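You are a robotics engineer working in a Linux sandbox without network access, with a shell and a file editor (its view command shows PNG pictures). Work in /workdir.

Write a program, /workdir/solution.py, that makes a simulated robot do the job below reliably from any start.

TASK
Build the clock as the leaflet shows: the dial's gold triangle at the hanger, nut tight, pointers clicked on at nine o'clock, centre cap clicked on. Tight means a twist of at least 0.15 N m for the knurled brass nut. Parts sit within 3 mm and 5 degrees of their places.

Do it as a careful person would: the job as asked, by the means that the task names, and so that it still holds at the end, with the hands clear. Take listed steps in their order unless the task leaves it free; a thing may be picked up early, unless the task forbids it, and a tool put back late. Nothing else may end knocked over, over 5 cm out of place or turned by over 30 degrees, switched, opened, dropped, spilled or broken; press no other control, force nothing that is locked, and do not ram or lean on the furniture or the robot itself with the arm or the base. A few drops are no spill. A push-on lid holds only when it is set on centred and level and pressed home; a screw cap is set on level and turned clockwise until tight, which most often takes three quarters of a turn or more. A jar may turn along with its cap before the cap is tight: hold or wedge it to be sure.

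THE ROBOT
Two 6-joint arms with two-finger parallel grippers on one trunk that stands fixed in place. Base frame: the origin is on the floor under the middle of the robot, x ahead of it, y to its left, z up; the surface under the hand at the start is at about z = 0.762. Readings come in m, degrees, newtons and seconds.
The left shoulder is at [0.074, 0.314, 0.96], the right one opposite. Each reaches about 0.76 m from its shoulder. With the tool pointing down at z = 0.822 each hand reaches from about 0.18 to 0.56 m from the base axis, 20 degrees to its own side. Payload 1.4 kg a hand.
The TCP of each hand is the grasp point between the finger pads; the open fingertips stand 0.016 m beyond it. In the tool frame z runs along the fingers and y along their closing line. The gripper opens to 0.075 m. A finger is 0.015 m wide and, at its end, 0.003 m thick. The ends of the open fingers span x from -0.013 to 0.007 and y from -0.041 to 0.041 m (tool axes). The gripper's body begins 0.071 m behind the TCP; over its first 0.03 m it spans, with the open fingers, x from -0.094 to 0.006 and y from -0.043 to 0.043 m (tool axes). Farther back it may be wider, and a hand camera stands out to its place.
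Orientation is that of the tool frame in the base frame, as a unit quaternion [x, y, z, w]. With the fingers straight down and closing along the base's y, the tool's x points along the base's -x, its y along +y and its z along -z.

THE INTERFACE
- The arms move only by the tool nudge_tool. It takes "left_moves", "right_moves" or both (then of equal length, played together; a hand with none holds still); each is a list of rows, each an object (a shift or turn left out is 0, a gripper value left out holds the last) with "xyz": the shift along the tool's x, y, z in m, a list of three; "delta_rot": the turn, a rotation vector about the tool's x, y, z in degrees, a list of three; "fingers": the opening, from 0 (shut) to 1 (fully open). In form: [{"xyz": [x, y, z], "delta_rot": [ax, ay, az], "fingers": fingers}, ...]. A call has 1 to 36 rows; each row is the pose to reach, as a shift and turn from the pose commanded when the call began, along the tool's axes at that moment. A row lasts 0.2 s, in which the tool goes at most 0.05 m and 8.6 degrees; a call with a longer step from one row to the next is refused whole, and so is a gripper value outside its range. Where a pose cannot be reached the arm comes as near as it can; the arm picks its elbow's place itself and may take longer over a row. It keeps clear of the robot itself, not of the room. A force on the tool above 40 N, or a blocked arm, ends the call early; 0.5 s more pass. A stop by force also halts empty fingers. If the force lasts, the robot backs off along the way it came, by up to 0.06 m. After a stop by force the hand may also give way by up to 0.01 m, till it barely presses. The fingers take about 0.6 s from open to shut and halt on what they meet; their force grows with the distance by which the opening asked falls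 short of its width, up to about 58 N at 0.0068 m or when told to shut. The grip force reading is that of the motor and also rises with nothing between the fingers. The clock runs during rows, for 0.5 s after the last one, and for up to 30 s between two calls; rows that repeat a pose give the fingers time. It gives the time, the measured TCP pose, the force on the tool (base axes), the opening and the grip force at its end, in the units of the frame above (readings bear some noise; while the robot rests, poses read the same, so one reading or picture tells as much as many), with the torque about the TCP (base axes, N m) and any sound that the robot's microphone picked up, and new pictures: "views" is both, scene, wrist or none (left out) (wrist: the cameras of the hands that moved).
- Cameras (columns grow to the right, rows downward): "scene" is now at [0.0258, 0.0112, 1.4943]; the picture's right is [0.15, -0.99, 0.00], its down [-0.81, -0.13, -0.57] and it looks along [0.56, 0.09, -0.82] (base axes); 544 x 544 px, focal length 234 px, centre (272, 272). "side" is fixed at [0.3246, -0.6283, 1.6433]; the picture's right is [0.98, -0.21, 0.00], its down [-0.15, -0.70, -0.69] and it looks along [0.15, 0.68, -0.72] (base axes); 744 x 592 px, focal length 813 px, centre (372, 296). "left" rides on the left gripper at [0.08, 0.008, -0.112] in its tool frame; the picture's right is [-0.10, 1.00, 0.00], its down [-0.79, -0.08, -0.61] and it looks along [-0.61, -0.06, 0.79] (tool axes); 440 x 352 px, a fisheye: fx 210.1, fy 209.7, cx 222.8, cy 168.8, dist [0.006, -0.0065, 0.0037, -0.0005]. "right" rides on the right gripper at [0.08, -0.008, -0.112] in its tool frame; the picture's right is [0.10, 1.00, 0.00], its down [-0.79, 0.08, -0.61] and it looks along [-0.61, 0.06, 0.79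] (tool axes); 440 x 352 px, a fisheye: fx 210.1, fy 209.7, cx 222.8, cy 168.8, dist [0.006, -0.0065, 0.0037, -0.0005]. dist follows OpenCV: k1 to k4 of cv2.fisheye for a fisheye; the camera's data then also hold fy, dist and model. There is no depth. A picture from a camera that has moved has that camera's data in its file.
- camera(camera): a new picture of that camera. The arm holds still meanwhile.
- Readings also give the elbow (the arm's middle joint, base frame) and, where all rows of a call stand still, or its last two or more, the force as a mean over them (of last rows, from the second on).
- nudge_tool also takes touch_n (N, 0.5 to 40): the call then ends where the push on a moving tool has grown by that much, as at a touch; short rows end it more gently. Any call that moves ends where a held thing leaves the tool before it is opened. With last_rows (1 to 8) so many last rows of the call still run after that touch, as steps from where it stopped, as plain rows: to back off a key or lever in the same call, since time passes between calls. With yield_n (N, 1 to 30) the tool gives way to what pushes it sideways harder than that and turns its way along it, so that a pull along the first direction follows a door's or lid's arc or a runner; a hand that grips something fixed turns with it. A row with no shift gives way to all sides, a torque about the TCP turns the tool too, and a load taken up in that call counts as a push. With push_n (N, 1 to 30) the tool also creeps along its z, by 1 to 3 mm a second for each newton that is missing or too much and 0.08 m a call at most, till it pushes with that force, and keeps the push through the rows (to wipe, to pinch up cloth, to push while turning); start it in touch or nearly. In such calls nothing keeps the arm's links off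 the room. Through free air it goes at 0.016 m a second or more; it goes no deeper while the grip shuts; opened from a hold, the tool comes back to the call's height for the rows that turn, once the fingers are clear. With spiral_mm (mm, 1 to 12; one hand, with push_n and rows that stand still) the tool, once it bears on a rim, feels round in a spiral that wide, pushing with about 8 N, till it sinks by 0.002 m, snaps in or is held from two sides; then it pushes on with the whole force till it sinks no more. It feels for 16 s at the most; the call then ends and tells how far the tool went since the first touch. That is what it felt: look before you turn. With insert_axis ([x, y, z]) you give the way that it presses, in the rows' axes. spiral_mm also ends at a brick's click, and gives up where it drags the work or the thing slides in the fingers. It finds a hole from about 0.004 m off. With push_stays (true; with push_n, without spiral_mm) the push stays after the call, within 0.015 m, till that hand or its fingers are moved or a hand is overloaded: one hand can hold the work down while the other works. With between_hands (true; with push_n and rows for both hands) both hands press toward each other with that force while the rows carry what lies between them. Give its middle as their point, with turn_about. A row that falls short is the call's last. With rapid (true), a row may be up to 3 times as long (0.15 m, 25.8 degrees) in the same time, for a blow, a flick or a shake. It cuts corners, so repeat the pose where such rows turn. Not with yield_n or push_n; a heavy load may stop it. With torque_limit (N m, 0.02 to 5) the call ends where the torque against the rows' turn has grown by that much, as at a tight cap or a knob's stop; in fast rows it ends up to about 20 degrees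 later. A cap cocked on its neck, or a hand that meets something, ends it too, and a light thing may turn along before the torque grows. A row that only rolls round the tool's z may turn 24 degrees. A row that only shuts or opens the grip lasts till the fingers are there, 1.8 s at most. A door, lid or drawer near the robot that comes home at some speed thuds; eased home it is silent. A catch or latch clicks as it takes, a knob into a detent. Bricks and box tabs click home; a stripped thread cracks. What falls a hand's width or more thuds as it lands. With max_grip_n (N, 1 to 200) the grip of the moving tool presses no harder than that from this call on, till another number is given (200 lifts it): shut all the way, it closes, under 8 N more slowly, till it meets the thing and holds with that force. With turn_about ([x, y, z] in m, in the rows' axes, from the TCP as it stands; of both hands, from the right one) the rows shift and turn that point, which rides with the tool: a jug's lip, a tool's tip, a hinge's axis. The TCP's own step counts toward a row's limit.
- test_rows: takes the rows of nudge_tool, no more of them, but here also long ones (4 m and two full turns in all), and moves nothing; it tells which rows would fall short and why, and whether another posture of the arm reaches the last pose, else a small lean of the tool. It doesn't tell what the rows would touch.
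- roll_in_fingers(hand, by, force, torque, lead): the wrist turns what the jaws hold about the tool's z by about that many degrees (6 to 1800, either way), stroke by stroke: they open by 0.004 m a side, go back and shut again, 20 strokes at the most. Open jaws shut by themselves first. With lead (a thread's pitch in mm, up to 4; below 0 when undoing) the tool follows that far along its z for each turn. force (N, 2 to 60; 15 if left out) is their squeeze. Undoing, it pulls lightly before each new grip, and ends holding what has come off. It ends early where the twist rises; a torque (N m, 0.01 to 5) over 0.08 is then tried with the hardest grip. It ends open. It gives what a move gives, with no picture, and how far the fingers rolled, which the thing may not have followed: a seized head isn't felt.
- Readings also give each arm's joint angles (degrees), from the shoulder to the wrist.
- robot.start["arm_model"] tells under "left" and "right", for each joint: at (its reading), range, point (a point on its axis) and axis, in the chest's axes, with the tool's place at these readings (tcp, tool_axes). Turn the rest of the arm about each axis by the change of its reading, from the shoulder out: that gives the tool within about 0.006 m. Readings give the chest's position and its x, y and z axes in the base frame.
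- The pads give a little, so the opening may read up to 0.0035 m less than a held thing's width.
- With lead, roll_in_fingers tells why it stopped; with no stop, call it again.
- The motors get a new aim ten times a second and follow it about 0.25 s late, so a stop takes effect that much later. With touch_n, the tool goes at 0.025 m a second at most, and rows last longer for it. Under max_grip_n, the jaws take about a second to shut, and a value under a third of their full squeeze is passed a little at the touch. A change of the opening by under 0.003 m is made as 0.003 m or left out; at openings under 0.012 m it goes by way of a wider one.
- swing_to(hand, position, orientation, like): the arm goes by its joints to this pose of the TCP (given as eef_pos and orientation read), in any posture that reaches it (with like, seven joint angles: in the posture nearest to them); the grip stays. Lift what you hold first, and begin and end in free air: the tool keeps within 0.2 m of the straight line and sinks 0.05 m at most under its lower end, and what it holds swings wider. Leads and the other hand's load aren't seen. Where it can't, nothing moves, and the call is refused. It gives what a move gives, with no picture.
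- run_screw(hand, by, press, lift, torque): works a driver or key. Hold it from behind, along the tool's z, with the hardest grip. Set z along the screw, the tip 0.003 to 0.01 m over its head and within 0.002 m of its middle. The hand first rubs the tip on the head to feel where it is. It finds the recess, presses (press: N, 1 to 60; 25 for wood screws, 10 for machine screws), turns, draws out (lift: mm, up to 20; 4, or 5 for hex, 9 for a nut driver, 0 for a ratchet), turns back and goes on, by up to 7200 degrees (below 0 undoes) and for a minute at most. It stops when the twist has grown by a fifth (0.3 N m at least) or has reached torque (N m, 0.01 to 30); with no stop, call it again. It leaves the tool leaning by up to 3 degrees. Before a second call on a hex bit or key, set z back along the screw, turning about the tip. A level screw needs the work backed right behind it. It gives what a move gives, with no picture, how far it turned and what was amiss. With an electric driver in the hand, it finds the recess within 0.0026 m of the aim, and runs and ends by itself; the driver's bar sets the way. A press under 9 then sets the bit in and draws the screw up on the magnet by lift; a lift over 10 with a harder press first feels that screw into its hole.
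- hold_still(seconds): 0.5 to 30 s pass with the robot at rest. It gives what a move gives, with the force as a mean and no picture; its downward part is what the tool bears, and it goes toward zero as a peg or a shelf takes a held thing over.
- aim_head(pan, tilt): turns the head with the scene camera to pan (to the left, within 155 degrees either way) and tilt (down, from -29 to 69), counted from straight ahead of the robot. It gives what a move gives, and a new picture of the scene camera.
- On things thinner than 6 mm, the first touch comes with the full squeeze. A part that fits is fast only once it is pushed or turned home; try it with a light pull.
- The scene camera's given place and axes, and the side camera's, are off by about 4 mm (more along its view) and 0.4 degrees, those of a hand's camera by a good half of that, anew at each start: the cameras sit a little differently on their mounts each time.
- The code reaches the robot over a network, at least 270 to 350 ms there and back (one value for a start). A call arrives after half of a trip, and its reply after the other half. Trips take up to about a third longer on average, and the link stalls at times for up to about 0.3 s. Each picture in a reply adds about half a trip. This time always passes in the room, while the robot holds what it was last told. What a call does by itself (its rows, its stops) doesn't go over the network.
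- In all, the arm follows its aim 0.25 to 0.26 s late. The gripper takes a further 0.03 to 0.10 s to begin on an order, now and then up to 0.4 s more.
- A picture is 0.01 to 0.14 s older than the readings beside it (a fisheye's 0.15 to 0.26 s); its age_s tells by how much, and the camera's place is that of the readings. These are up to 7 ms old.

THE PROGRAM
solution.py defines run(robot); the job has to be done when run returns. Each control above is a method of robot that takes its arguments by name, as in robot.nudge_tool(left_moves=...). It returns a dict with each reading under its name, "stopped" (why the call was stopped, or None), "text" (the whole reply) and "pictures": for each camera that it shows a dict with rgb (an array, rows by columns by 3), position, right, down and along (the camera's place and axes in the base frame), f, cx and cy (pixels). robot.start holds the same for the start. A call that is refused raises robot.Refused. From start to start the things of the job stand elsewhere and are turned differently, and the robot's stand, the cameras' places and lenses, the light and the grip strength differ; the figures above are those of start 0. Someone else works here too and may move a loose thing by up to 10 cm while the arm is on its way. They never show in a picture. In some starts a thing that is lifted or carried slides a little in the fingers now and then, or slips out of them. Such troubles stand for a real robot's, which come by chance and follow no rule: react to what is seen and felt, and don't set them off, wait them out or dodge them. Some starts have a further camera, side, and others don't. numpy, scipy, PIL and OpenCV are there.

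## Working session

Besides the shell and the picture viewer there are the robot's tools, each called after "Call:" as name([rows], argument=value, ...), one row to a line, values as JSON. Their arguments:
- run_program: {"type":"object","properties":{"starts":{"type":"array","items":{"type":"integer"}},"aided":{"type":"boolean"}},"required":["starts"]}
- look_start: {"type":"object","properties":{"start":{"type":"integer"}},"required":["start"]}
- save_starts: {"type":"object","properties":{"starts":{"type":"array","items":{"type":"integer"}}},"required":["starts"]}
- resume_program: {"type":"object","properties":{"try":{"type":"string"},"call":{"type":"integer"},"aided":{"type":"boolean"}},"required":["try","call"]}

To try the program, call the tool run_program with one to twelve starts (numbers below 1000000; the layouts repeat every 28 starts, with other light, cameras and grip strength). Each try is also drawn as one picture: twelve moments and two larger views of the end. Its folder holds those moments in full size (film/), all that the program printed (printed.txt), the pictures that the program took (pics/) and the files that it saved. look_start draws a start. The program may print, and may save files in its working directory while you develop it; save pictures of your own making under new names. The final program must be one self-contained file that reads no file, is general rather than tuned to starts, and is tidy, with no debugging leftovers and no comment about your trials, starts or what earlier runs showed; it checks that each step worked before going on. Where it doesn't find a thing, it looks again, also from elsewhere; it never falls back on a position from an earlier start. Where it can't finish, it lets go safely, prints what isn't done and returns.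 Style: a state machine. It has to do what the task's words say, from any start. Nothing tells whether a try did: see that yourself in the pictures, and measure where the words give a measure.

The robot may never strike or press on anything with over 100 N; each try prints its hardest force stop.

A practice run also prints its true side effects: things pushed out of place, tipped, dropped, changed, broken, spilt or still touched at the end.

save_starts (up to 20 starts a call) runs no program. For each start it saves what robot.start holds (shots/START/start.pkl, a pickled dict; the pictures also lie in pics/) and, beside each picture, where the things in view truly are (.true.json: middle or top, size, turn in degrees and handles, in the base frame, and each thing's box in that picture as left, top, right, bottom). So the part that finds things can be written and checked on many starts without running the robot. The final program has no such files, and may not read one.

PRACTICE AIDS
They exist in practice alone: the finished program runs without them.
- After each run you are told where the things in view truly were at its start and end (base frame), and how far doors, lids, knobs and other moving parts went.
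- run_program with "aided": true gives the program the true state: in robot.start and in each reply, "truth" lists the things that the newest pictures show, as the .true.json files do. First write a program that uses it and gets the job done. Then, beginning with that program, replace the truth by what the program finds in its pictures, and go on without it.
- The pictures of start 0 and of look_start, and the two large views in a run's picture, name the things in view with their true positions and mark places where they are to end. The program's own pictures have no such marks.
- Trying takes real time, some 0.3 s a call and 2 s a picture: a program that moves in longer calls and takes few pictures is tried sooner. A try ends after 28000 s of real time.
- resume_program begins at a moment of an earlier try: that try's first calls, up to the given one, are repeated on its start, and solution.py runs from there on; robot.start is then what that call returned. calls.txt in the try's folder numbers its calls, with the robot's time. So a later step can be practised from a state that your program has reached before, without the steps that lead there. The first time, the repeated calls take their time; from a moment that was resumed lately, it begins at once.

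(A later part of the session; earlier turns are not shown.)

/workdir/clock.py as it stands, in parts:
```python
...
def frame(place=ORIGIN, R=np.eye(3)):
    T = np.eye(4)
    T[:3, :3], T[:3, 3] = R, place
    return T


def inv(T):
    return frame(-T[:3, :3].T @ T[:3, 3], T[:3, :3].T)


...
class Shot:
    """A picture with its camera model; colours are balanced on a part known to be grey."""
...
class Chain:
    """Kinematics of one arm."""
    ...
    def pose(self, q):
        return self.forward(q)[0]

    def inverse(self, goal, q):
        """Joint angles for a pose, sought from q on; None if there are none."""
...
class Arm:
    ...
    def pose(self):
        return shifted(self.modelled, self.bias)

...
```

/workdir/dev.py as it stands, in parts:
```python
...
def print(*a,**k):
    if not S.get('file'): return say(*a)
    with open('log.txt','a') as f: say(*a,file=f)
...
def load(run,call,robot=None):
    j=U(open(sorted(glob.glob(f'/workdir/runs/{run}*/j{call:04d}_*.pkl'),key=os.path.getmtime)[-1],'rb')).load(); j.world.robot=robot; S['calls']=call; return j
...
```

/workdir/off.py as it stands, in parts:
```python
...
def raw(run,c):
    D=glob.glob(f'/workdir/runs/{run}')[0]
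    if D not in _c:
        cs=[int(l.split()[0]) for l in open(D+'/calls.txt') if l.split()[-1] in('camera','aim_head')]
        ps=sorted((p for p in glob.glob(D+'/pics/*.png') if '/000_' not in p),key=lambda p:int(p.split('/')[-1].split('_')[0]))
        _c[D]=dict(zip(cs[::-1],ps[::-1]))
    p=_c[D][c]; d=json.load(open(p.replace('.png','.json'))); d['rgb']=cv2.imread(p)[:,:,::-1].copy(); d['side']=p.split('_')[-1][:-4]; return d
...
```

Call:
run_program(starts=[100,101,102,103,104,105,106,107,108,109,110,111], aided=true)

```text
start 100: the program ran to its end; ended at 1443 s after 926 calls; force stops 0; side effects: none; picture: runs/037_start100/film.png
truly, at the start (base frame, m): black rubber spacer middle [0.571, 0.297, 0.759], turned -92.0 degrees; poured clock dial middle [0.535, 0.428, 0.797], turned -22.0 degrees; brass washer middle [0.476, 0.299, 0.758], turned -92.0 degrees; knurled brass nut middle [0.6, -0.1, 0.761], turned -100.0 degrees; short hour pointer middle [0.579, -0.221, 0.76], turned -100.0 degrees; long minute pointer middle [0.495, -0.188, 0.76], turned -100.0 degrees; brass centre cap middle [0.507, -0.083, 0.762], turned -100.0 degrees; gold bottle lid middle [0.293, -0.551, 0.778], turned to 0.0 degrees (shut 0.0, open 150.0); gold bottle cap middle [0.293, -0.561, 0.778], turned 2.0 degrees; berry bottle lid middle [0.193, -0.555, 0.778], turned to 0.0 degrees (shut 0.0, open 150.0); berry bottle cap middle [0.194, -0.565, 0.778], turned 6.0 degrees; gold paint bottle middle [0.295, -0.605, 0.778], turned 2.0 degrees; copper jar cap middle [0.14, -0.564, 0.787], turned 2.0 degrees; berry paint bottle middle [0.199, -0.608, 0.778], turned 6.0 degrees; copper paint jar middle [0.142, -0.608, 0.787], turned 2.0 degrees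; violet bottle lid middle [0.089, -0.555, 0.778], turned to 0.0 degrees (shut 0.0, open 150.0)
truly, at the end (base frame, m): black rubber spacer middle [0.53, 0.11, 0.82], turned -115.0 degrees; poured clock dial middle [0.53, 0.11, 0.825], turned -89.0 degrees; brass washer middle [0.53, 0.11, 0.829], turned -108.0 degrees; knurled brass nut middle [0.53, 0.11, 0.833], turned -87.0 degrees; short hour pointer middle [0.531, 0.128, 0.843], turned -91.0 degrees; long minute pointer middle [0.558, 0.11, 0.851], turned -89.0 degrees; brass centre cap middle [0.53, 0.11, 0.861], turned -83.0 degrees; gold bottle lid middle [0.293, -0.551, 0.778], turned to 0.0 degrees (shut 0.0, open 150.0); berry bottle lid middle [0.193, -0.555, 0.778], turned to 0.0 degrees (shut 0.0, open 150.0); berry bottle cap middle [0.194, -0.565, 0.778], turned 6.0 degrees; gold bottle cap middle [0.293, -0.561, 0.778], turned 2.0 degrees; copper jar cap middle [0.14, -0.564, 0.787], turned 2.0 degrees; berry paint bottle middle [0.199, -0.608, 0.778], turned 6.0 degrees; gold paint bottle middle [0.295, -0.605, 0.778], turned 2.0 degrees; copper paint jar middle [0.142, -0.608, 0.787], turned 2.0 degrees; violet bottle lid middle [0.089, -0.555, 0.778], turned to 0.0 degrees (shut 0.0, open 150.0)
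truly, parts that move: gold bottle lid turns from 0 (shut) to 150 (open) degrees: 0 at the start, 0 to 0 on the way, 0 at the end; berry bottle lid turns from 0 (shut) to 150 (open) degrees: 0 at the start, 0 to 0 on the way, 0 at the end; violet bottle lid turns from 0 (shut) to 150 (open) degrees: 0 at the start, 0 to 0 on the way, 0 at the end; medium pump slides from 0 (shut) to 18 (open) mm: -0 at the start, -0 to -0 on the way, -0 at the end
The clock is built.
END call 926 pics 326 real 2986 cpu 61

start 101: the program ran to its end; ended at 1351 s after 912 calls; force stops 0; side effects: none; picture: runs/037_start101/film.png
truly, at the start (base frame, m): black rubber spacer middle [0.586, 0.242, 0.759], turned -91.0 degrees; poured clock dial middle [0.549, 0.373, 0.797], turned -21.0 degrees; brass washer middle [0.491, 0.244, 0.758], turned -91.0 degrees; knurled brass nut middle [0.582, -0.117, 0.761], turned -95.0 degrees; short hour pointer middle [0.571, -0.24, 0.76], turned -95.0 degrees; long minute pointer middle [0.485, -0.214, 0.76], turned -95.0 degrees; brass centre cap middle [0.487, -0.109, 0.762], turned -95.0 degrees; gold bottle lid middle [0.293, -0.601, 0.778], turned to 0.0 degrees (shut 0.0, open 150.0); gold bottle cap middle [0.293, -0.611, 0.778], turned 2.0 degrees; berry bottle lid middle [0.193, -0.605, 0.778], turned to 0.0 degrees (shut 0.0, open 150.0); berry bottle cap middle [0.194, -0.615, 0.778], turned 6.0 degrees; copper jar cap middle [0.14, -0.614, 0.787], turned 2.0 degrees; gold paint bottle middle [0.295, -0.655, 0.778], turned 2.0 degrees; berry paint bottle middle [0.199, -0.658, 0.778], turned 6.0 degrees; violet bottle lid middle [0.089, -0.605, 0.778], turned to 0.0 degrees (shut 0.0, open 150.0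); copper paint jar middle [0.142, -0.658, 0.787], turned 2.0 degrees
truly, at the end (base frame, m): black rubber spacer middle [0.53, 0.06, 0.82], turned -114.0 degrees; poured clock dial middle [0.53, 0.06, 0.825], turned -93.0 degrees; brass washer middle [0.53, 0.06, 0.829], turned -118.0 degrees; knurled brass nut middle [0.53, 0.06, 0.833], turned -88.0 degrees; short hour pointer middle [0.53, 0.078, 0.843], turned -91.0 degrees; long minute pointer middle [0.557, 0.06, 0.851], turned -90.0 degrees; brass centre cap middle [0.53, 0.06, 0.861], turned -80.0 degrees; gold bottle lid middle [0.293, -0.601, 0.778], turned to 0.0 degrees (shut 0.0, open 150.0); gold bottle cap middle [0.293, -0.611, 0.778], turned 2.0 degrees; berry bottle lid middle [0.193, -0.605, 0.778], turned to 0.0 degrees (shut 0.0, open 150.0); berry bottle cap middle [0.194, -0.615, 0.778], turned 6.0 degrees; copper jar cap middle [0.14, -0.614, 0.787], turned 2.0 degrees; gold paint bottle middle [0.295, -0.655, 0.778], turned 2.0 degrees; berry paint bottle middle [0.199, -0.658, 0.778], turned 6.0 degrees; violet bottle lid middle [0.089, -0.605, 0.778], turned to 0.0 degrees (shut 0.0, open 150.0); violet bottle cap middle [0.09, -0.615, 0.778], turned 4.0 degrees
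truly, parts that move: gold bottle lid turns from 0 (shut) to 150 (open) degrees: 0 at the start, 0 to 0 on the way, 0 at the end; berry bottle lid turns from 0 (shut) to 150 (open) degrees: 0 at the start, 0 to 0 on the way, 0 at the end; violet bottle lid turns from 0 (shut) to 150 (open) degrees: 0 at the start, 0 to 0 on the way, 0 at the end; medium pump slides from 0 (shut) to 18 (open) mm: -0 at the start, -0 to -0 on the way, -0 at the end
The clock is built.
END call 912 pics 330 real 2774 cpu 61

start 102: the program ran to its end; ended at 1468 s after 997 calls; force stops 0; side effects: none; picture: runs/037_start102/film.png
truly, at the start (base frame, m): black rubber spacer middle [0.58, 0.231, 0.759], turned -95.0 degrees; poured clock dial middle [0.551, 0.364, 0.797], turned -25.0 degrees; brass washer middle [0.486, 0.238, 0.758], turned -95.0 degrees; knurled brass nut middle [0.598, -0.141, 0.761], turned -90.0 degrees; short hour pointer middle [0.598, -0.264, 0.76], turned -90.0 degrees; long minute pointer middle [0.509, -0.245, 0.76], turned -90.0 degrees; brass centre cap middle [0.503, -0.14, 0.762], turned -90.0 degrees; gold bottle lid middle [0.293, -0.601, 0.778], turned to 0.0 degrees (shut 0.0, open 150.0); gold bottle cap middle [0.293, -0.611, 0.778], turned 2.0 degrees; berry bottle lid middle [0.193, -0.605, 0.778], turned to 0.0 degrees (shut 0.0, open 150.0); berry bottle cap middle [0.194, -0.615, 0.778], turned 6.0 degrees; copper jar cap middle [0.14, -0.614, 0.787], turned 2.0 degrees; gold paint bottle middle [0.295, -0.655, 0.778], turned 2.0 degrees; berry paint bottle middle [0.199, -0.658, 0.778], turned 6.0 degrees; violet bottle lid middle [0.089, -0.605, 0.778], turned to 0.0 degrees (shut 0.0, open 150.0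); copper paint jar middle [0.142, -0.658, 0.787], turned 2.0 degrees
truly, at the end (base frame, m): black rubber spacer middle [0.53, 0.059, 0.82], turned -116.0 degrees; poured clock dial middle [0.53, 0.059, 0.825], turned -91.0 degrees; brass washer middle [0.53, 0.06, 0.829], turned -121.0 degrees; knurled brass nut middle [0.53, 0.06, 0.833], turned -80.0 degrees; short hour pointer middle [0.53, 0.078, 0.843], turned -91.0 degrees; long minute pointer middle [0.557, 0.06, 0.851], turned -90.0 degrees; brass centre cap middle [0.53, 0.06, 0.861], turned -73.0 degrees; gold bottle lid middle [0.293, -0.601, 0.778], turned to 0.0 degrees (shut 0.0, open 150.0); berry bottle lid middle [0.193, -0.605, 0.778], turned to 0.0 degrees (shut 0.0, open 150.0); gold bottle cap middle [0.293, -0.611, 0.778], turned 2.0 degrees; berry bottle cap middle [0.194, -0.615, 0.778], turned 6.0 degrees; copper jar cap middle [0.14, -0.614, 0.787], turned 2.0 degrees; berry paint bottle middle [0.199, -0.658, 0.778], turned 6.0 degrees; gold paint bottle middle [0.295, -0.655, 0.778], turned 2.0 degrees; violet bottle lid middle [0.089, -0.605, 0.778], turned to 0.0 degrees (shut 0.0, open 150.0); violet bottle cap middle [0.09, -0.615, 0.778], turned 4.0 degrees
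truly, parts that move: gold bottle lid turns from 0 (shut) to 150 (open) degrees: 0 at the start, 0 to 0 on the way, 0 at the end; berry bottle lid turns from 0 (shut) to 150 (open) degrees: 0 at the start, 0 to 0 on the way, 0 at the end; violet bottle lid turns from 0 (shut) to 150 (open) degrees: 0 at the start, 0 to 0 on the way, 0 at the end; medium pump slides from 0 (shut) to 18 (open) mm: -0 at the start, -0 to -0 on the way, -0 at the end
The clock is built.
END call 997 pics 370 real 2981 cpu 67

start 103: the program ran to its end; ended at 1782 s after 1183 calls; force stops 0; side effects: none; picture: runs/037_start103/film.png
truly, at the start (base frame, m): black rubber spacer middle [0.575, 0.298, 0.759], turned -89.0 degrees; poured clock dial middle [0.534, 0.428, 0.797], turned -19.0 degrees; brass washer middle [0.48, 0.297, 0.758], turned -89.0 degrees; knurled brass nut middle [0.569, -0.079, 0.761], turned -78.0 degrees; short hour pointer middle [0.595, -0.199, 0.76], turned -78.0 degrees; long minute pointer middle [0.505, -0.2, 0.76], turned -78.0 degrees; brass centre cap middle [0.476, -0.099, 0.762], turned -78.0 degrees; clean stir stick middle [0.577, -0.443, 0.839], turned -69.0 degrees; clean stir stick middle [0.604, -0.411, 0.839], turned 171.0 degrees; hands board middle [0.536, -0.163, 0.751], turned -78.0 degrees; stick pot middle [0.6, -0.435, 0.804], turned 0.0 degrees; clean stir stick middle [0.619, -0.451, 0.839], turned 48.0 degrees; gold bottle lid middle [0.293, -0.551, 0.778], turned to 0.0 degrees (shut 0.0, open 150.0); gold bottle cap middle [0.293, -0.561, 0.778], turned 2.0 degrees; gold paint bottle middle [0.295, -0.605, 0.778], turned 2.0 degrees; pouring medium bottle middle [0.75, -0.435, 0.852], turned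 0.0 degrees
truly, at the end (base frame, m): black rubber spacer middle [0.53, 0.11, 0.82], turned -113.0 degrees; poured clock dial middle [0.53, 0.11, 0.825], turned -89.0 degrees; brass washer middle [0.53, 0.11, 0.829], turned -115.0 degrees; knurled brass nut middle [0.53, 0.11, 0.833], turned -78.0 degrees; short hour pointer middle [0.53, 0.128, 0.843], turned -90.0 degrees; long minute pointer middle [0.504, -0.202, 0.76], turned -77.0 degrees; brass centre cap middle [0.474, -0.101, 0.762], turned -77.0 degrees; gold bottle lid middle [0.293, -0.551, 0.778], turned to 0.0 degrees (shut 0.0, open 150.0); gold bottle cap middle [0.293, -0.561, 0.778], turned 2.0 degrees; berry bottle lid middle [0.193, -0.555, 0.778], turned to 0.0 degrees (shut 0.0, open 150.0); berry bottle cap middle [0.194, -0.565, 0.778], turned 6.0 degrees; copper jar cap middle [0.14, -0.564, 0.787], turned 2.0 degrees; gold paint bottle middle [0.295, -0.605, 0.778], turned 2.0 degrees; berry paint bottle middle [0.199, -0.608, 0.778], turned 6.0 degrees; copper paint jar middle [0.142, -0.608, 0.787], turned 2.0 degrees; violet bottle lid middle [0.089, -0.555, 0.778], turned to 0.0 degrees (shut 0.0, open 150.0)
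truly, parts that move: gold bottle lid turns from 0 (shut) to 150 (open) degrees: 0 at the start, 0 to 0 on the way, 0 at the end; berry bottle lid turns from 0 (shut) to 150 (open) degrees: 0 at the start, 0 to 0 on the way, 0 at the end; teal bottle lid turns from 0 (shut) to 150 (open) degrees: 0 at the start, 0 to 0 on the way, 0 at the end; medium pump slides from 0 (shut) to 18 (open) mm: -0 at the start, -0 to -0 on the way, -0 at the end; violet bottle lid turns from 0 (shut) to 150 (open) degrees: 0 at the start, 0 to 0 on the way, 0 at the end
minute pointer: the right hand does not settle in its place
minute pointer: the right hand does not settle in its place
minute pointer: the right hand does not settle in its place
minute pointer: the right hand does not settle in its place
minute pointer: the right hand does not settle in its place
minute pointer: the right hand does not settle in its place
Not done: the minute pointer is not fitted; the cap is not fitted.
END call 1183 pics 464 real 3144 cpu 86

start 104: the program ran to its end; ended at 2297 s after 1608 calls; force stops 0; side effects: none; picture: runs/037_start104/film.png
truly, at the start (base frame, m): black rubber spacer middle [0.586, 0.202, 0.759], turned -95.0 degrees; poured clock dial middle [0.558, 0.335, 0.797], turned -25.0 degrees; brass washer middle [0.491, 0.211, 0.758], turned -95.0 degrees; knurled brass nut middle [0.578, -0.173, 0.761], turned -92.0 degrees; short hour pointer middle [0.574, -0.295, 0.76], turned -92.0 degrees; long minute pointer middle [0.486, -0.274, 0.76], turned -92.0 degrees; brass centre cap middle [0.483, -0.169, 0.762], turned -92.0 degrees; gold bottle lid middle [0.293, -0.651, 0.778], turned to 0.0 degrees (shut 0.0, open 150.0); gold bottle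 cap middle [0.293, -0.661, 0.778], turned 2.0 degrees; berry bottle lid middle [0.193, -0.655, 0.778], turned to 0.0 degrees (shut 0.0, open 150.0); berry bottle cap middle [0.194, -0.665, 0.778], turned 6.0 degrees; copper jar cap middle [0.14, -0.664, 0.787], turned 2.0 degrees; gold paint bottle middle [0.295, -0.705, 0.778], turned 2.0 degrees; berry paint bottle middle [0.199, -0.708, 0.778], turned 6.0 degrees; violet bottle lid middle [0.089, -0.655, 0.778], turned to 0.0 degrees (shut 0.0, open 150.0); violet bottle cap middle [0.09, -0.665, 0.778], turned 4.0 degrees
truly, at the end (base frame, m): black rubber spacer middle [0.53, 0.01, 0.82], turned -117.0 degrees; poured clock dial middle [0.531, 0.01, 0.825], turned -90.0 degrees; brass washer middle [0.531, 0.01, 0.829], turned -121.0 degrees; knurled brass nut middle [0.53, 0.01, 0.833], turned -91.0 degrees; short hour pointer middle [0.53, 0.028, 0.843], turned -89.0 degrees; long minute pointer middle [0.558, 0.01, 0.851], turned -90.0 degrees; brass centre cap middle [0.53, 0.01, 0.861], turned -78.0 degrees; gold bottle lid middle [0.293, -0.651, 0.778], turned to 0.0 degrees (shut 0.0, open 150.0); gold bottle cap middle [0.293, -0.661, 0.778], turned 2.0 degrees; berry bottle lid middle [0.193, -0.655, 0.778], turned to 0.0 degrees (shut 0.0, open 150.0); berry bottle cap middle [0.194, -0.665, 0.778], turned 6.0 degrees; copper jar cap middle [0.14, -0.664, 0.787], turned 2.0 degrees; gold paint bottle middle [0.295, -0.705, 0.778], turned 2.0 degrees; violet bottle lid middle [0.089, -0.655, 0.778], turned to 0.0 degrees (shut 0.0, open 150.0); berry paint bottle middle [0.199, -0.708, 0.778], turned 6.0 degrees; violet bottle cap middle [0.09, -0.665, 0.778], turned 4.0 degrees
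truly, parts that move: gold bottle lid turns from 0 (shut) to 150 (open) degrees: 0 at the start, 0 to 0 on the way, 0 at the end; berry bottle lid turns from 0 (shut) to 150 (open) degrees: 0 at the start, 0 to 0 on the way, 0 at the end; violet bottle lid turns from 0 (shut) to 150 (open) degrees: 0 at the start, 0 to 0 on the way, 0 at the end; medium pump slides from 0 (shut) to 18 (open) mm: -0 at the start, -0 to -0 on the way, -0 at the end
minute pointer: stopped in row 6 (right hand): the held thing left the tool; the commanded pose is now the measured one
The clock is built.
END call 1608 pics 639 real 4993 cpu 101

start 105: the program ran to its end; ended at 1538 s after 1052 calls; force stops 0; side effects: none; picture: runs/037_start105/film.png
truly, at the start (base frame, m): black rubber spacer middle [0.551, 0.262, 0.759], turned -104.0 degrees; poured clock dial middle [0.544, 0.398, 0.797], turned -34.0 degrees; brass washer middle [0.459, 0.286, 0.758], turned -104.0 degrees; knurled brass nut middle [0.58, -0.154, 0.761], turned -98.0 degrees; short hour pointer middle [0.563, -0.276, 0.76], turned -98.0 degrees; long minute pointer middle [0.478, -0.245, 0.76], turned -98.0 degrees; brass centre cap middle [0.486, -0.141, 0.762], turned -98.0 degrees; gold bottle lid middle [0.293, -0.601, 0.778], turned to 0.0 degrees (shut 0.0, open 150.0); gold bottle cap middle [0.293, -0.611, 0.778], turned 2.0 degrees; berry bottle lid middle [0.193, -0.605, 0.778], turned to 0.0 degrees (shut 0.0, open 150.0); berry bottle cap middle [0.194, -0.615, 0.778], turned 6.0 degrees; copper jar cap middle [0.14, -0.614, 0.787], turned 2.0 degrees; gold paint bottle middle [0.295, -0.655, 0.778], turned 2.0 degrees; berry paint bottle middle [0.199, -0.658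, 0.778], turned 6.0 degrees; violet bottle lid middle [0.089, -0.605, 0.778], turned to 0.0 degrees (shut 0.0, open 150.0); copper paint jar middle [0.142, -0.658, 0.787], turned 2.0 degrees
truly, at the end (base frame, m): black rubber spacer middle [0.531, 0.06, 0.82], turned -130.0 degrees; poured clock dial middle [0.53, 0.06, 0.825], turned -90.0 degrees; brass washer middle [0.53, 0.06, 0.829], turned -128.0 degrees; knurled brass nut middle [0.53, 0.06, 0.833], turned -77.0 degrees; short hour pointer middle [0.531, 0.078, 0.843], turned -91.0 degrees; long minute pointer middle [0.558, 0.061, 0.851], turned -88.0 degrees; brass centre cap middle [0.53, 0.06, 0.861], turned -79.0 degrees; berry bottle lid middle [0.193, -0.605, 0.778], turned to 0.0 degrees (shut 0.0, open 150.0); gold bottle lid middle [0.293, -0.601, 0.778], turned to 0.0 degrees (shut 0.0, open 150.0); berry bottle cap middle [0.194, -0.615, 0.778], turned 6.0 degrees; copper jar cap middle [0.14, -0.614, 0.787], turned 2.0 degrees; gold bottle cap middle [0.293, -0.611, 0.778], turned 2.0 degrees; violet bottle lid middle [0.089, -0.605, 0.778], turned to 0.0 degrees (shut 0.0, open 150.0); berry paint bottle middle [0.199, -0.658, 0.778], turned 6.0 degrees; violet bottle cap middle [0.09, -0.615, 0.778], turned 4.0 degrees; gold paint bottle middle [0.295, -0.655, 0.778], turned 2.0 degrees
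truly, parts that move: gold bottle lid turns from 0 (shut) to 150 (open) degrees: 0 at the start, 0 to 0 on the way, 0 at the end; berry bottle lid turns from 0 (shut) to 150 (open) degrees: 0 at the start, 0 to 0 on the way, 0 at the end; violet bottle lid turns from 0 (shut) to 150 (open) degrees: 0 at the start, 0 to 0 on the way, 0 at the end; medium pump slides from 0 (shut) to 18 (open) mm: -0 at the start, -0 to -0 on the way, -0 at the end
The clock is built.
END call 1052 pics 403 real 3311 cpu 70

start 106: the program ran to its end; ended at 3095 s after 2318 calls; force stops 0; side effects: ck cap is still touched; picture: runs/037_start106/film.png
truly, at the start (base frame, m): black rubber spacer middle [0.586, 0.243, 0.759], turned -88.0 degrees; poured clock dial middle [0.542, 0.371, 0.797], turned -18.0 degrees; brass washer middle [0.491, 0.239, 0.758], turned -88.0 degrees; knurled brass nut middle [0.556, -0.102, 0.761], turned -77.0 degrees; short hour pointer middle [0.583, -0.222, 0.76], turned -77.0 degrees; long minute pointer middle [0.493, -0.224, 0.76], turned -77.0 degrees; brass centre cap middle [0.463, -0.123, 0.762], turned -77.0 degrees; gold bottle lid middle [0.293, -0.601, 0.778], turned to 0.0 degrees (shut 0.0, open 150.0); gold bottle cap middle [0.293, -0.611, 0.778], turned 2.0 degrees; berry bottle lid middle [0.193, -0.605, 0.778], turned to 0.0 degrees (shut 0.0, open 150.0); berry bottle cap middle [0.194, -0.615, 0.778], turned 6.0 degrees; copper jar cap middle [0.14, -0.614, 0.787], turned 2.0 degrees; gold paint bottle middle [0.295, -0.655, 0.778], turned 2.0 degrees; berry paint bottle middle [0.199, -0.658, 0.778], turned 6.0 degrees; violet bottle lid middle [0.089, -0.605, 0.778], turned to 0.0 degrees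 (shut 0.0, open 150.0); violet bottle cap middle [0.09, -0.615, 0.778], turned 4.0 degrees
truly, at the end (base frame, m): black rubber spacer middle [0.53, 0.06, 0.82], turned -106.0 degrees; poured clock dial middle [0.531, 0.06, 0.825], turned -90.0 degrees; brass washer middle [0.53, 0.06, 0.829], turned -109.0 degrees; knurled brass nut middle [0.53, 0.06, 0.833], turned -61.0 degrees; short hour pointer middle [0.53, 0.078, 0.843], turned -90.0 degrees; long minute pointer middle [0.558, 0.06, 0.851], turned -89.0 degrees; brass centre cap middle [0.53, 0.058, 0.868], turned -50.0 degrees; clock movement middle [0.565, 0.06, 0.831], turned -90.0 degrees; movement holder middle [0.53, 0.06, 0.775], turned -90.0 degrees; clock leaflet middle [0.788, -0.004, 0.873], turned -87.0 degrees; gold bottle lid middle [0.293, -0.601, 0.778], turned to 0.0 degrees (shut 0.0, open 150.0); hands board middle [0.522, -0.187, 0.751], turned -77.0 degrees; gold bottle cap middle [0.293, -0.611, 0.778], turned 2.0 degrees; berry bottle lid middle [0.193, -0.605, 0.778], turned to 0.0 degrees (shut 0.0, open 150.0); berry bottle cap middle [0.194, -0.615, 0.778], turned 6.0 degrees; copper jar cap middle [0.14, -0.614, 0.787], turned 2.0 degrees
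truly, parts that move: gold bottle lid turns from 0 (shut) to 150 (open) degrees: 0 at the start, 0 to 0 on the way, 0 at the end; berry bottle lid turns from 0 (shut) to 150 (open) degrees: 0 at the start, 0 to 0 on the way, 0 at the end; violet bottle lid turns from 0 (shut) to 150 (open) degrees: 0 at the start, 0 to 0 on the way, 0 at the end; medium pump slides from 0 (shut) to 18 (open) mm: -0 at the start, -0 to -0 on the way, -0 at the end
cap: it does not go down the shaft
cap: it does not go down the shaft
cap: it does not go down the shaft
END call 2318 pics 1044 real 7072 cpu 295

start 107: the program ran to its end; ended at 1613 s after 1000 calls; force stops 0; side effects: none; picture: runs/037_start107/film.png
truly, at the start (base frame, m): black rubber spacer middle [0.584, 0.269, 0.759], turned -85.0 degrees; poured clock dial middle [0.533, 0.395, 0.797], turned -15.0 degrees; brass washer middle [0.49, 0.26, 0.758], turned -85.0 degrees; knurled brass nut middle [0.561, -0.14, 0.761], turned -78.0 degrees; short hour pointer middle [0.586, -0.261, 0.76], turned -78.0 degrees; long minute pointer middle [0.496, -0.261, 0.76], turned -78.0 degrees; brass centre cap middle [0.468, -0.159, 0.762], turned -78.0 degrees; gold bottle lid middle [0.293, -0.601, 0.778], turned to 0.0 degrees (shut 0.0, open 150.0); gold bottle cap middle [0.293, -0.611, 0.778], turned 2.0 degrees; berry bottle lid middle [0.193, -0.605, 0.778], turned to 0.0 degrees (shut 0.0, open 150.0); berry bottle cap middle [0.194, -0.615, 0.778], turned 6.0 degrees; copper jar cap middle [0.14, -0.614, 0.787], turned 2.0 degrees; gold paint bottle middle [0.295, -0.655, 0.778], turned 2.0 degrees; berry paint bottle middle [0.199, -0.658, 0.778], turned 6.0 degrees; violet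 bottle lid middle [0.089, -0.605, 0.778], turned to 0.0 degrees (shut 0.0, open 150.0); copper paint jar middle [0.142, -0.658, 0.787], turned 2.0 degrees
truly, at the end (base frame, m): black rubber spacer middle [0.53, 0.061, 0.82], turned -111.0 degrees; poured clock dial middle [0.53, 0.06, 0.825], turned -90.0 degrees; brass washer middle [0.53, 0.06, 0.829], turned -110.0 degrees; knurled brass nut middle [0.53, 0.06, 0.833], turned -71.0 degrees; short hour pointer middle [0.53, 0.078, 0.843], turned -90.0 degrees; long minute pointer middle [0.558, 0.061, 0.851], turned -89.0 degrees; brass centre cap middle [0.53, 0.06, 0.861], turned -61.0 degrees; gold bottle lid middle [0.293, -0.601, 0.778], turned to 0.0 degrees (shut 0.0, open 150.0); gold bottle cap middle [0.293, -0.611, 0.778], turned 2.0 degrees; berry bottle lid middle [0.193, -0.605, 0.778], turned to 0.0 degrees (shut 0.0, open 150.0); berry bottle cap middle [0.194, -0.615, 0.778], turned 6.0 degrees; copper jar cap middle [0.14, -0.614, 0.787], turned 2.0 degrees; gold paint bottle middle [0.295, -0.655, 0.778], turned 2.0 degrees; berry paint bottle middle [0.199, -0.658, 0.778], turned 6.0 degrees; violet bottle lid middle [0.089, -0.605, 0.778], turned to 0.0 degrees (shut 0.0, open 150.0); violet bottle cap middle [0.09, -0.615, 0.778], turned 4.0 degrees
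truly, parts that move: gold bottle lid turns from 0 (shut) to 150 (open) degrees: 0 at the start, 0 to 0 on the way, 0 at the end; berry bottle lid turns from 0 (shut) to 150 (open) degrees: 0 at the start, 0 to 0 on the way, 0 at the end; violet bottle lid turns from 0 (shut) to 150 (open) degrees: 0 at the start, 0 to 0 on the way, 0 at the end; medium pump slides from 0 (shut) to 18 (open) mm: -0 at the start, -0 to -0 on the way, -0 at the end
The clock is built.
END call 1000 pics 366 real 3250 cpu 63

start 108: the program ran to its end; ended at 1963 s after 1227 calls; force stops 0; side effects: none; picture: runs/037_start108/film.png
truly, at the start (base frame, m): black rubber spacer middle [0.591, 0.215, 0.759], turned -86.0 degrees; poured clock dial middle [0.541, 0.342, 0.797], turned -16.0 degrees; brass washer middle [0.496, 0.208, 0.758], turned -86.0 degrees; knurled brass nut middle [0.566, -0.156, 0.761], turned -82.0 degrees; short hour pointer middle [0.584, -0.278, 0.76], turned -82.0 degrees; long minute pointer middle [0.494, -0.273, 0.76], turned -82.0 degrees; brass centre cap middle [0.472, -0.17, 0.762], turned -82.0 degrees; gold bottle lid middle [0.293, -0.651, 0.778], turned to 0.0 degrees (shut 0.0, open 150.0); gold bottle cap middle [0.293, -0.661, 0.778], turned 2.0 degrees; berry bottle lid middle [0.193, -0.655, 0.778], turned to 0.0 degrees (shut 0.0, open 150.0); berry bottle cap middle [0.194, -0.665, 0.778], turned 6.0 degrees; copper jar cap middle [0.14, -0.664, 0.787], turned 2.0 degrees; clock movement middle [0.565, 0.01, 0.831], turned -90.0 degrees; gold paint bottle middle [0.295, -0.705, 0.778], turned 2.0 degrees; violet bottle lid middle [0.089, -0.655, 0.778], turned to 0.0 degrees (shut 0.0, open 150.0);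 berry paint bottle middle [0.199, -0.708, 0.778], turned 6.0 degrees
truly, at the end (base frame, m): black rubber spacer middle [0.53, 0.011, 0.82], turned -97.0 degrees; poured clock dial middle [0.531, 0.01, 0.825], turned -91.0 degrees; brass washer middle [0.53, 0.01, 0.829], turned -111.0 degrees; knurled brass nut middle [0.53, 0.01, 0.833], turned -78.0 degrees; short hour pointer middle [0.531, 0.028, 0.843], turned -91.0 degrees; long minute pointer middle [0.558, 0.011, 0.851], turned -89.0 degrees; brass centre cap middle [0.53, 0.01, 0.861], turned -66.0 degrees; gold bottle lid middle [0.293, -0.651, 0.778], turned to 0.0 degrees (shut 0.0, open 150.0); gold bottle cap middle [0.293, -0.661, 0.778], turned 2.0 degrees; berry bottle lid middle [0.193, -0.655, 0.778], turned to 0.0 degrees (shut 0.0, open 150.0); berry bottle cap middle [0.194, -0.665, 0.778], turned 6.0 degrees; copper jar cap middle [0.14, -0.664, 0.787], turned 2.0 degrees; gold paint bottle middle [0.295, -0.705, 0.778], turned 2.0 degrees; violet bottle lid middle [0.089, -0.655, 0.778], turned to 0.0 degrees (shut 0.0, open 150.0); berry paint bottle middle [0.199, -0.708, 0.778], turned 6.0 degrees; violet bottle cap middle [0.09, -0.665, 0.778], turned 4.0 degrees
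truly, parts that move: gold bottle lid turns from 0 (shut) to 150 (open) degrees: 0 at the start, 0 to 0 on the way, 0 at the end; berry bottle lid turns from 0 (shut) to 150 (open) degrees: 0 at the start, 0 to 0 on the way, 0 at the end; violet bottle lid turns from 0 (shut) to 150 (open) degrees: 0 at the start, 0 to 0 on the way, 0 at the end; medium pump slides from 0 (shut) to 18 (open) mm: -0 at the start, -0 to -0 on the way, -0 at the end
The clock is built.
END call 1227 pics 443 real 4086 cpu 76

start 109: the program ran to its end; ended at 1592 s after 1131 calls; force stops 0; side effects: none; picture: runs/037_start109/film.png
truly, at the start (base frame, m): black rubber spacer middle [0.573, 0.302, 0.759], turned -94.0 degrees; poured clock dial middle [0.542, 0.435, 0.797], turned -24.0 degrees; brass washer middle [0.478, 0.309, 0.758], turned -94.0 degrees; knurled brass nut middle [0.566, -0.089, 0.761], turned -85.0 degrees; short hour pointer middle [0.576, -0.211, 0.76], turned -85.0 degrees; long minute pointer middle [0.486, -0.201, 0.76], turned -85.0 degrees; brass centre cap middle [0.471, -0.097, 0.762], turned -85.0 degrees; hands board middle [0.522, -0.168, 0.751], turned -85.0 degrees; clean stir stick middle [0.577, -0.443, 0.839], turned -69.0 degrees; clean stir stick middle [0.604, -0.411, 0.839], turned 171.0 degrees; stick pot middle [0.6, -0.435, 0.804], turned 0.0 degrees; clean stir stick middle [0.619, -0.451, 0.839], turned 48.0 degrees; gold bottle lid middle [0.293, -0.551, 0.778], turned to 0.0 degrees (shut 0.0, open 150.0); gold bottle cap middle [0.293, -0.561, 0.778], turned 2.0 degrees; gold paint bottle middle [0.295, -0.605, 0.778], turned 2.0 degrees; copper jar cap middle [0.14, -0.564, 0.787], turned 2.0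 degrees
truly, at the end (base frame, m): black rubber spacer middle [0.53, 0.111, 0.82], turned -120.0 degrees; poured clock dial middle [0.531, 0.11, 0.825], turned -91.0 degrees; brass washer middle [0.53, 0.111, 0.829], turned -122.0 degrees; knurled brass nut middle [0.53, 0.11, 0.833], turned -77.0 degrees; short hour pointer middle [0.53, 0.128, 0.843], turned -91.0 degrees; long minute pointer middle [0.485, -0.2, 0.76], turned -85.0 degrees; brass centre cap middle [0.469, -0.096, 0.762], turned -85.0 degrees; gold bottle lid middle [0.293, -0.551, 0.778], turned to 0.0 degrees (shut 0.0, open 150.0); gold bottle cap middle [0.293, -0.561, 0.778], turned 2.0 degrees; berry bottle lid middle [0.193, -0.555, 0.778], turned to 0.0 degrees (shut 0.0, open 150.0); berry bottle cap middle [0.194, -0.565, 0.778], turned 6.0 degrees; copper jar cap middle [0.14, -0.564, 0.787], turned 2.0 degrees; gold paint bottle middle [0.295, -0.605, 0.778], turned 2.0 degrees; berry paint bottle middle [0.199, -0.608, 0.778], turned 6.0 degrees; copper paint jar middle [0.142, -0.608, 0.787], turned 2.0 degrees; violet bottle lid middle [0.089, -0.555, 0.778], turned to 0.0 degrees (shut 0.0, open 150.0)
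truly, parts that move: gold bottle lid turns from 0 (shut) to 150 (open) degrees: 0 at the start, 0 to 0 on the way, 0 at the end; violet bottle lid turns from 0 (shut) to 150 (open) degrees: 0 at the start, 0 to 0 on the way, 0 at the end; berry bottle lid turns from 0 (shut) to 150 (open) degrees: 0 at the start, 0 to 0 on the way, 0 at the end; teal bottle lid turns from 0 (shut) to 150 (open) degrees: 0 at the start, 0 to 0 on the way, 0 at the end; medium pump slides from 0 (shut) to 18 (open) mm: -0 at the start, -0 to -0 on the way, -0 at the end
minute pointer: the right hand does not settle in its place
minute pointer: the right hand does not settle in its place
minute pointer: the right hand does not settle in its place
minute pointer: the right hand does not settle in its place
minute pointer: the right hand does not settle in its place
minute pointer: the right hand does not settle in its place
Not done: the minute pointer is not fitted; the cap is not fitted.
END call 1131 pics 442 real 2987 cpu 75

start 110: the program ran to its end; ended at 1544 s after 946 calls; force stops 0; side effects: none; picture: runs/037_start110/film.png
truly, at the start (base frame, m): black rubber spacer middle [0.553, 0.255, 0.759], turned -99.0 degrees; poured clock dial middle [0.535, 0.39, 0.797], turned -29.0 degrees; brass washer middle [0.46, 0.271, 0.758], turned -99.0 degrees; knurled brass nut middle [0.597, -0.132, 0.761], turned -90.0 degrees; short hour pointer middle [0.596, -0.255, 0.76], turned -90.0 degrees; long minute pointer middle [0.508, -0.237, 0.76], turned -90.0 degrees; brass centre cap middle [0.502, -0.132, 0.762], turned -90.0 degrees; gold bottle lid middle [0.293, -0.601, 0.778], turned to 0.0 degrees (shut 0.0, open 150.0); gold bottle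 cap middle [0.293, -0.611, 0.778], turned 2.0 degrees; berry bottle lid middle [0.193, -0.605, 0.778], turned to 0.0 degrees (shut 0.0, open 150.0); berry bottle cap middle [0.194, -0.615, 0.778], turned 6.0 degrees; copper jar cap middle [0.14, -0.614, 0.787], turned 2.0 degrees; gold paint bottle middle [0.295, -0.655, 0.778], turned 2.0 degrees; berry paint bottle middle [0.199, -0.658, 0.778], turned 6.0 degrees; violet bottle lid middle [0.089, -0.605, 0.778], turned to 0.0 degrees (shut 0.0, open 150.0); copper paint jar middle [0.142, -0.658, 0.787], turned 2.0 degrees
truly, at the end (base frame, m): black rubber spacer middle [0.53, 0.061, 0.82], turned -121.0 degrees; poured clock dial middle [0.531, 0.06, 0.825], turned -91.0 degrees; brass washer middle [0.53, 0.06, 0.829], turned -118.0 degrees; knurled brass nut middle [0.53, 0.06, 0.833], turned -81.0 degrees; short hour pointer middle [0.531, 0.078, 0.843], turned -91.0 degrees; long minute pointer middle [0.558, 0.06, 0.851], turned -90.0 degrees; brass centre cap middle [0.53, 0.06, 0.861], turned -74.0 degrees; gold bottle lid middle [0.293, -0.601, 0.778], turned to 0.0 degrees (shut 0.0, open 150.0); gold bottle cap middle [0.293, -0.611, 0.778], turned 2.0 degrees; berry bottle lid middle [0.193, -0.605, 0.778], turned to 0.0 degrees (shut 0.0, open 150.0); berry bottle cap middle [0.194, -0.615, 0.778], turned 6.0 degrees; copper jar cap middle [0.14, -0.614, 0.787], turned 2.0 degrees; gold paint bottle middle [0.295, -0.655, 0.778], turned 2.0 degrees; berry paint bottle middle [0.199, -0.658, 0.778], turned 6.0 degrees; violet bottle lid middle [0.089, -0.605, 0.778], turned to 0.0 degrees (shut 0.0, open 150.0); violet bottle cap middle [0.09, -0.615, 0.778], turned 4.0 degrees
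truly, parts that move: gold bottle lid turns from 0 (shut) to 150 (open) degrees: 0 at the start, 0 to 0 on the way, 0 at the end; berry bottle lid turns from 0 (shut) to 150 (open) degrees: 0 at the start, 0 to 0 on the way, 0 at the end; violet bottle lid turns from 0 (shut) to 150 (open) degrees: 0 at the start, 0 to 0 on the way, 0 at the end; teal bottle lid turns from 0 (shut) to 150 (open) degrees: 0 at the start, 0 to 0 on the way, 0 at the end; medium pump slides from 0 (shut) to 18 (open) mm: -0 at the start, -0 to -0 on the way, -0 at the end
dial: the dial does not lie flat on the spacer
The clock is built.
END call 946 pics 335 real 3156 cpu 67

start 111: the program ran to its end; ended at 1496 s after 955 calls; force stops 0; side effects: none; picture: runs/037_start111/film.png
truly, at the start (base frame, m): black rubber spacer middle [0.568, 0.232, 0.759], turned -91.0 degrees; poured clock dial middle [0.531, 0.363, 0.797], turned -21.0 degrees; brass washer middle [0.473, 0.234, 0.758], turned -91.0 degrees; knurled brass nut middle [0.552, -0.12, 0.761], turned -73.0 degrees; short hour pointer middle [0.588, -0.237, 0.76], turned -73.0 degrees; long minute pointer middle [0.498, -0.246, 0.76], turned -73.0 degrees; brass centre cap middle [0.461, -0.148, 0.762], turned -73.0 degrees; gold bottle lid middle [0.293, -0.601, 0.778], turned to 0.0 degrees (shut 0.0, open 150.0); gold bottle cap middle [0.293, -0.611, 0.778], turned 2.0 degrees; berry bottle lid middle [0.193, -0.605, 0.778], turned to 0.0 degrees (shut 0.0, open 150.0); berry bottle cap middle [0.194, -0.615, 0.778], turned 6.0 degrees; copper jar cap middle [0.14, -0.614, 0.787], turned 2.0 degrees; gold paint bottle middle [0.295, -0.655, 0.778], turned 2.0 degrees; berry paint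 bottle middle [0.199, -0.658, 0.778], turned 6.0 degrees; violet bottle lid middle [0.089, -0.605, 0.778], turned to 0.0 degrees (shut 0.0, open 150.0); copper paint jar middle [0.142, -0.658, 0.787], turned 2.0 degrees
truly, at the end (base frame, m): black rubber spacer middle [0.53, 0.061, 0.82], turned -116.0 degrees; poured clock dial middle [0.531, 0.06, 0.825], turned -90.0 degrees; brass washer middle [0.53, 0.06, 0.829], turned -120.0 degrees; knurled brass nut middle [0.53, 0.06, 0.833], turned -62.0 degrees; short hour pointer middle [0.53, 0.078, 0.843], turned -90.0 degrees; long minute pointer middle [0.558, 0.06, 0.851], turned -91.0 degrees; brass centre cap middle [0.53, 0.06, 0.861], turned -56.0 degrees; gold bottle lid middle [0.293, -0.601, 0.778], turned to 0.0 degrees (shut 0.0, open 150.0); gold bottle cap middle [0.293, -0.611, 0.778], turned 2.0 degrees; berry bottle lid middle [0.193, -0.605, 0.778], turned to 0.0 degrees (shut 0.0, open 150.0); berry bottle cap middle [0.194, -0.615, 0.778], turned 6.0 degrees; copper jar cap middle [0.14, -0.614, 0.787], turned 2.0 degrees; gold paint bottle middle [0.295, -0.655, 0.778], turned 2.0 degrees; berry paint bottle middle [0.199, -0.658, 0.778], turned 6.0 degrees; violet bottle lid middle [0.089, -0.605, 0.778], turned to 0.0 degrees (shut 0.0, open 150.0); violet bottle cap middle [0.09, -0.615, 0.778], turned 4.0 degrees
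truly, parts that move: gold bottle lid turns from 0 (shut) to 150 (open) degrees: 0 at the start, 0 to 0 on the way, 0 at the end; berry bottle lid turns from 0 (shut) to 150 (open) degrees: 0 at the start, 0 to 0 on the way, 0 at the end; violet bottle lid turns from 0 (shut) to 150 (open) degrees: 0 at the start, 0 to 0 on the way, 0 at the end; teal bottle lid turns from 0 (shut) to 150 (open) degrees: 0 at the start, 0 to 0 on the way, 0 at the end; medium pump slides from 0 (shut) to 18 (open) mm: -0 at the start, -0 to -0 on the way, -0 at the end
The clock is built.
END call 955 pics 341 real 3114 cpu 67
```

```bash
cd /workdir; awk '/^== fetch_minute/{n++} n==1' runs/037_start103/log.txt | cut -c1-150 | head -48; grep -A3 -e '^== fetch_minute' runs/037_start103/log.txt | grep plan; grep servo runs/037_start103/log.txt | tail -7;  grep servo runs/037_start109/log.txt | tail -7
```

```text
== fetch_minute call 794 pics 285 t 1280.5 real 2625
   plan left [ 12.5  48.  -31.  -43.8]
   plan right [28.8 42.  52.  39.2]
   sight 797 r point 0.99 n205 jump [-0.5  1.5  0.6  0.1 -0.4  0.7]
   plan right [28.8 42.  52.  39.2]
   sight 799 r point 0.99 n319 jump [ 1.2  0.2  1.  -0.1 -0.1 -0.1]
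      shown 1.00
   sight 801 r point 0.97 n359 jump [-0.1  0.2 -0.   0.   0.  -0. ]
      shown 1.00
   sight 803 r point 0.94 n326 jump [-0.3  0.1  0.2  0.   0.1 -0. ]
      shown 1.00
      pulse 805 want [ 0.7 -0.4 -2.5] got [-0.9  1.2 -2.9] kick [ 92 408 299 144 293 198] 0.98
      pulse 807 want [ 1.6 -1.6] got [-0.1  0.1 -0. ] kick [ 92 408 340 144 293 198] 0.98
      pulse 809 want [ 1.7 -1.6] got [-0.1  0.1  0. ] kick [ 92 408 352 144 293 198] 0.98
      pulse 811 want [ 1.8 -1.7] got [ 0.   0.1 -0. ] kick [ 92 408 352 148 293 198] 0.97
      pulse 813 want [ 1.7 -1.8] got [ 0.  -0.   0.1] kick [ 92 408 352 148 293 198] 0.98
      pulse 815 want [ 1.7 -1.7] got [-0.  -0.   0.1] kick [ 92 408 352 148 293 198] 0.96
      pulse 817 want [ 1.7 -1.7] got [ 0.  -0.   0.1] kick [ 92 408 352 148 293 198] 0.97
      pulse 819 want [ 1.7 -1.6] got [-0.2  0.2 -0.1] kick [ 92 408 352 148 293 198] 0.98
      pulse 821 want [ 1.9 -1.9] got [0.3 0.1 0. ] kick [ 92 408 352 147 293 198] 0.96
      pulse 823 want [ 1.6 -2. ] got [-0.1 -0.   0. ] kick [ 92 408 352 147 293 198] 0.97
      pulse 825 want [ 1.7 -2. ] got [-0.  0. -0.] kick [ 92 408 352 147 293 198] 0.97
      pulse 827 want [ 1.7 -2. ] got [-0.   0.   0.1] kick [ 92 408 352 147 293 198] 0.97
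      pulse 829 want [ 1.7 -2. ] got [-0.  -0.1  0.1] kick [ 92 408 352 147 293 198] 0.97
      pulse 831 want [ 1.7 -1.9] got [ 0. -0. -0.] kick [ 92 408 352 147 293 198] 0.97
      pulse 833 want [ 1.7 -1.9] got [-0. -0.  0.] kick [ 92 408 352 147 293 198] 0.96
      pulse 835 want [ 1.7 -1.9] got [-0.1 -0.   0.1] kick [ 92 408 352 147 293 198] 0.97
      pulse 837 want [ 1.8 -1.9] got [-0.  -0.1  0. ] kick [ 92 408 352 147 293 198] 0.96
      pulse 839 want [ 1.8 -1.8] got [-0.  0.  0.] kick [ 92 408 352 151 293 198] 0.96
      pulse 841 want [ 1.9 -1.8] got [ 0.3  0.2 -0. ] kick [ 92 408 352 149 293 198] 0.96
      pulse 843 want [ 1.6 -2.1] got [-0.1 -0.   0. ] kick [ 92 408 352 149 293 198] 0.97
      pulse 845 want [ 1.7 -2. ] got [-0.1 -0.   0.1] kick [ 92 408 352 149 293 198] 0.97
      pulse 847 want [ 1.8 -2. ] got [ 0.  -0.1  0.1] kick [ 92 408 352 149 293 198] 0.97
      pulse 849 want [ 1.7 -1.9] got [-0.  -0.1  0. ] kick [ 92 408 352 149 293 198] 0.97
      pulse 851 want [ 1.8 -1.8] got [-0.2  0.   0. ] kick [ 92 408 352 149 293 198] 0.98
      pulse 853 want [ 2.  -1.8] got [ 0.  -0.1  0.1] kick [ 92 408 352 154 293 198] 0.97
   servo 25 err [ 0.9 -0.6 -2.7] -> [ 2.2 -2.  -0.6] J3 121
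minute pointer: the right hand does not settle in its place
== recover_minute call 853 pics 314 t 1350.2 real 2712
   found pointer board [ 538.  -176.   748.5] 13
   plan left [ 12.5  48.  -31.  -43.8]
   plan right [28.8 42.  52.  39.2]
   plan left [  5.1  52.  -31.1 -44. ]
   plan right [34.6 44.  50.8 37.9]
   plan left [ -0.   52.  -27.1 -39.9]
   plan right [22.6 40.  50.8 37.9]
   plan left [  5.2  52.  -31.1 -43.9]
   plan right [28.6 42.  50.8 38. ]
   plan left [  5.3  52.  -31.1 -43.9]
   plan right [34.6 44.  50.8 38. ]
   plan left [ -0.   52.  -27.1 -39.9]
   plan right [22.6 40.  50.8 38. ]
   servo 3 err [ 0.1  0.7 -4.4] -> [ 0.7 -0.7 -0.5] J3 76
   servo 25 err [ 0.9 -0.6 -2.7] -> [ 2.2 -2.  -0.6] J3 121
   servo 25 err [ 3.1  0.8 -3.6] -> [ 5.6 -5.  -0.1] J3 124
   servo 25 err [ 3.7  0.1 -2.4] -> [ 2.6 -2.3 -0.3] J3 121
   servo 25 err [ 2.7  0.3 -3.1] -> [ 2.5 -2.3 -0. ] J3 122
   servo 25 err [ 1.7  1.9 -5.1] -> [ 3.9 -2.5  2. ] J3 124
   servo 25 err [ 3.9 -0.1 -2.3] -> [ 2.8 -1.7  1.2] J3 121
   servo 6 err [ 0.5  1.7 -4.5] -> [-0.3  0.1  0.3] J3 89
   servo 25 err [ 4.1  1.8 -2.8] -> [ 2.3 -0.8  0.9] J3 128
   servo 25 err [ 3.6  0.3 -3.5] -> [ 2.9 -1.5  0.1] J3 129
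   servo 25 err [ 0.6  1.3 -4.1] -> [ 6.2 -1.3  1.5] J3 128
   servo 25 err [ 4.1 -0.5 -1.8] -> [ 2.7 -1.6  1.3] J3 129
   servo 25 err [ 1.9  0.8 -4. ] -> [ 4.1 -2.5  1.9] J3 129
   servo 25 err [ 2.4  1.6 -3.8] -> [ 2.6 -2.   0.1] J3 126
```

```bash
cd /workdir; cat > t40.py <<'E'
import off,dev,pickle,sys
from clock import *
from builtins import print
def qat(run,c):
    d=off.raw(run,c); side=d['side']; st=pickle.load(open('/workdir/shots/0/start.pkl','rb')); ch=Chain(st,side)
    nominal=inv(frame(st[side+'_eef_pos'],Rotation.from_quat(st[side+'_orientation']).as_matrix()))@Shot(st['pictures'][side]).pose
    T=Shot(d).pose@inv(nominal); x,y,_=T[:3,3]-ch.points[0]
    return ch.inverse(T,np.array([-np.degrees(np.arctan2(y,x)),40,90,0,90,0])),T,ch
if __name__=='__main__':
    np.set_printoptions(precision=2)
    for c in (799,801,803,805,807,809,811,813,815,821,831,841,853):
        q,T,ch=qat('037_start103',c); print(c,q,T[:3,3]*1e3)
    print(ch.low,ch.high)
E
python3 t40.py; ls runs/037_start103/film | head -20; sed -n 800,812p runs/037_start103/calls.txt | cut -c1-200
```

```text
799 [  3.89  24.86 119.33   4.88  59.67 -38.91] [ 467.65 -212.06  819.69]
801 [  3.78  29.09 120.94  -1.78  59.48 -38.39] [ 470.17 -211.87  793.64]
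803 [  3.6   31.64 120.95  -4.42  59.23 -38.26] [ 472.27 -212.36  780.44]
805 [  3.81  31.91 120.96  -4.27  59.3  -38.38] [ 470.57 -211.15  778.2 ]
807 [  3.81  31.9  120.99  -4.27  59.3  -38.38] [ 470.47 -211.16  778.18]
809 [  3.8   31.91 120.97  -4.25  59.31 -38.39] [ 470.49 -211.28  778.15]
811 [  3.83  31.91 120.98  -4.25  59.31 -38.4 ] [ 470.41 -211.02  778.14]
813 [  3.8   31.89 120.97  -4.23  59.32 -38.39] [ 470.48 -211.28  778.23]
815 [  3.88  31.9  120.96  -4.24  59.32 -38.38] [ 470.46 -210.69  778.24]
821 [  3.78  31.87 120.94  -4.14  59.32 -38.42] [ 470.49 -211.5   778.37]
831 [  3.75  31.84 120.97  -4.18  59.35 -38.44] [ 470.56 -211.74  778.48]
841 [  3.77  31.83 121.    -4.19  59.37 -38.49] [ 470.48 -211.7   778.43]
853 [  3.77  31.74 121.02  -4.11  59.39 -38.48] [ 470.31 -211.73  778.79]
[-148.  -88.    2.  -88.    2. -118.] [173. 118. 175.  88. 178. 118.]
00_0s.png
01_50s.png
02_112s.png
03_181s.png
04_290s.png
05_451s.png
06_697s.png
07_862s.png
08_1061s.png
09_1309s.png
10_1533s.png
11_1782s.png
800 1295.5 s nudge_tool
801 1296.0 s camera
802 1298.2 s nudge_tool
803 1298.6 s camera
804 1300.3 s nudge_tool
805 1300.7 s camera
806 1302.5 s nudge_tool
807 1302.8 s camera
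808 1304.5 s nudge_tool
809 1304.9 s camera
810 1306.5 s nudge_tool
811 1306.8 s camera
812 1308.5 s nudge_tool
```

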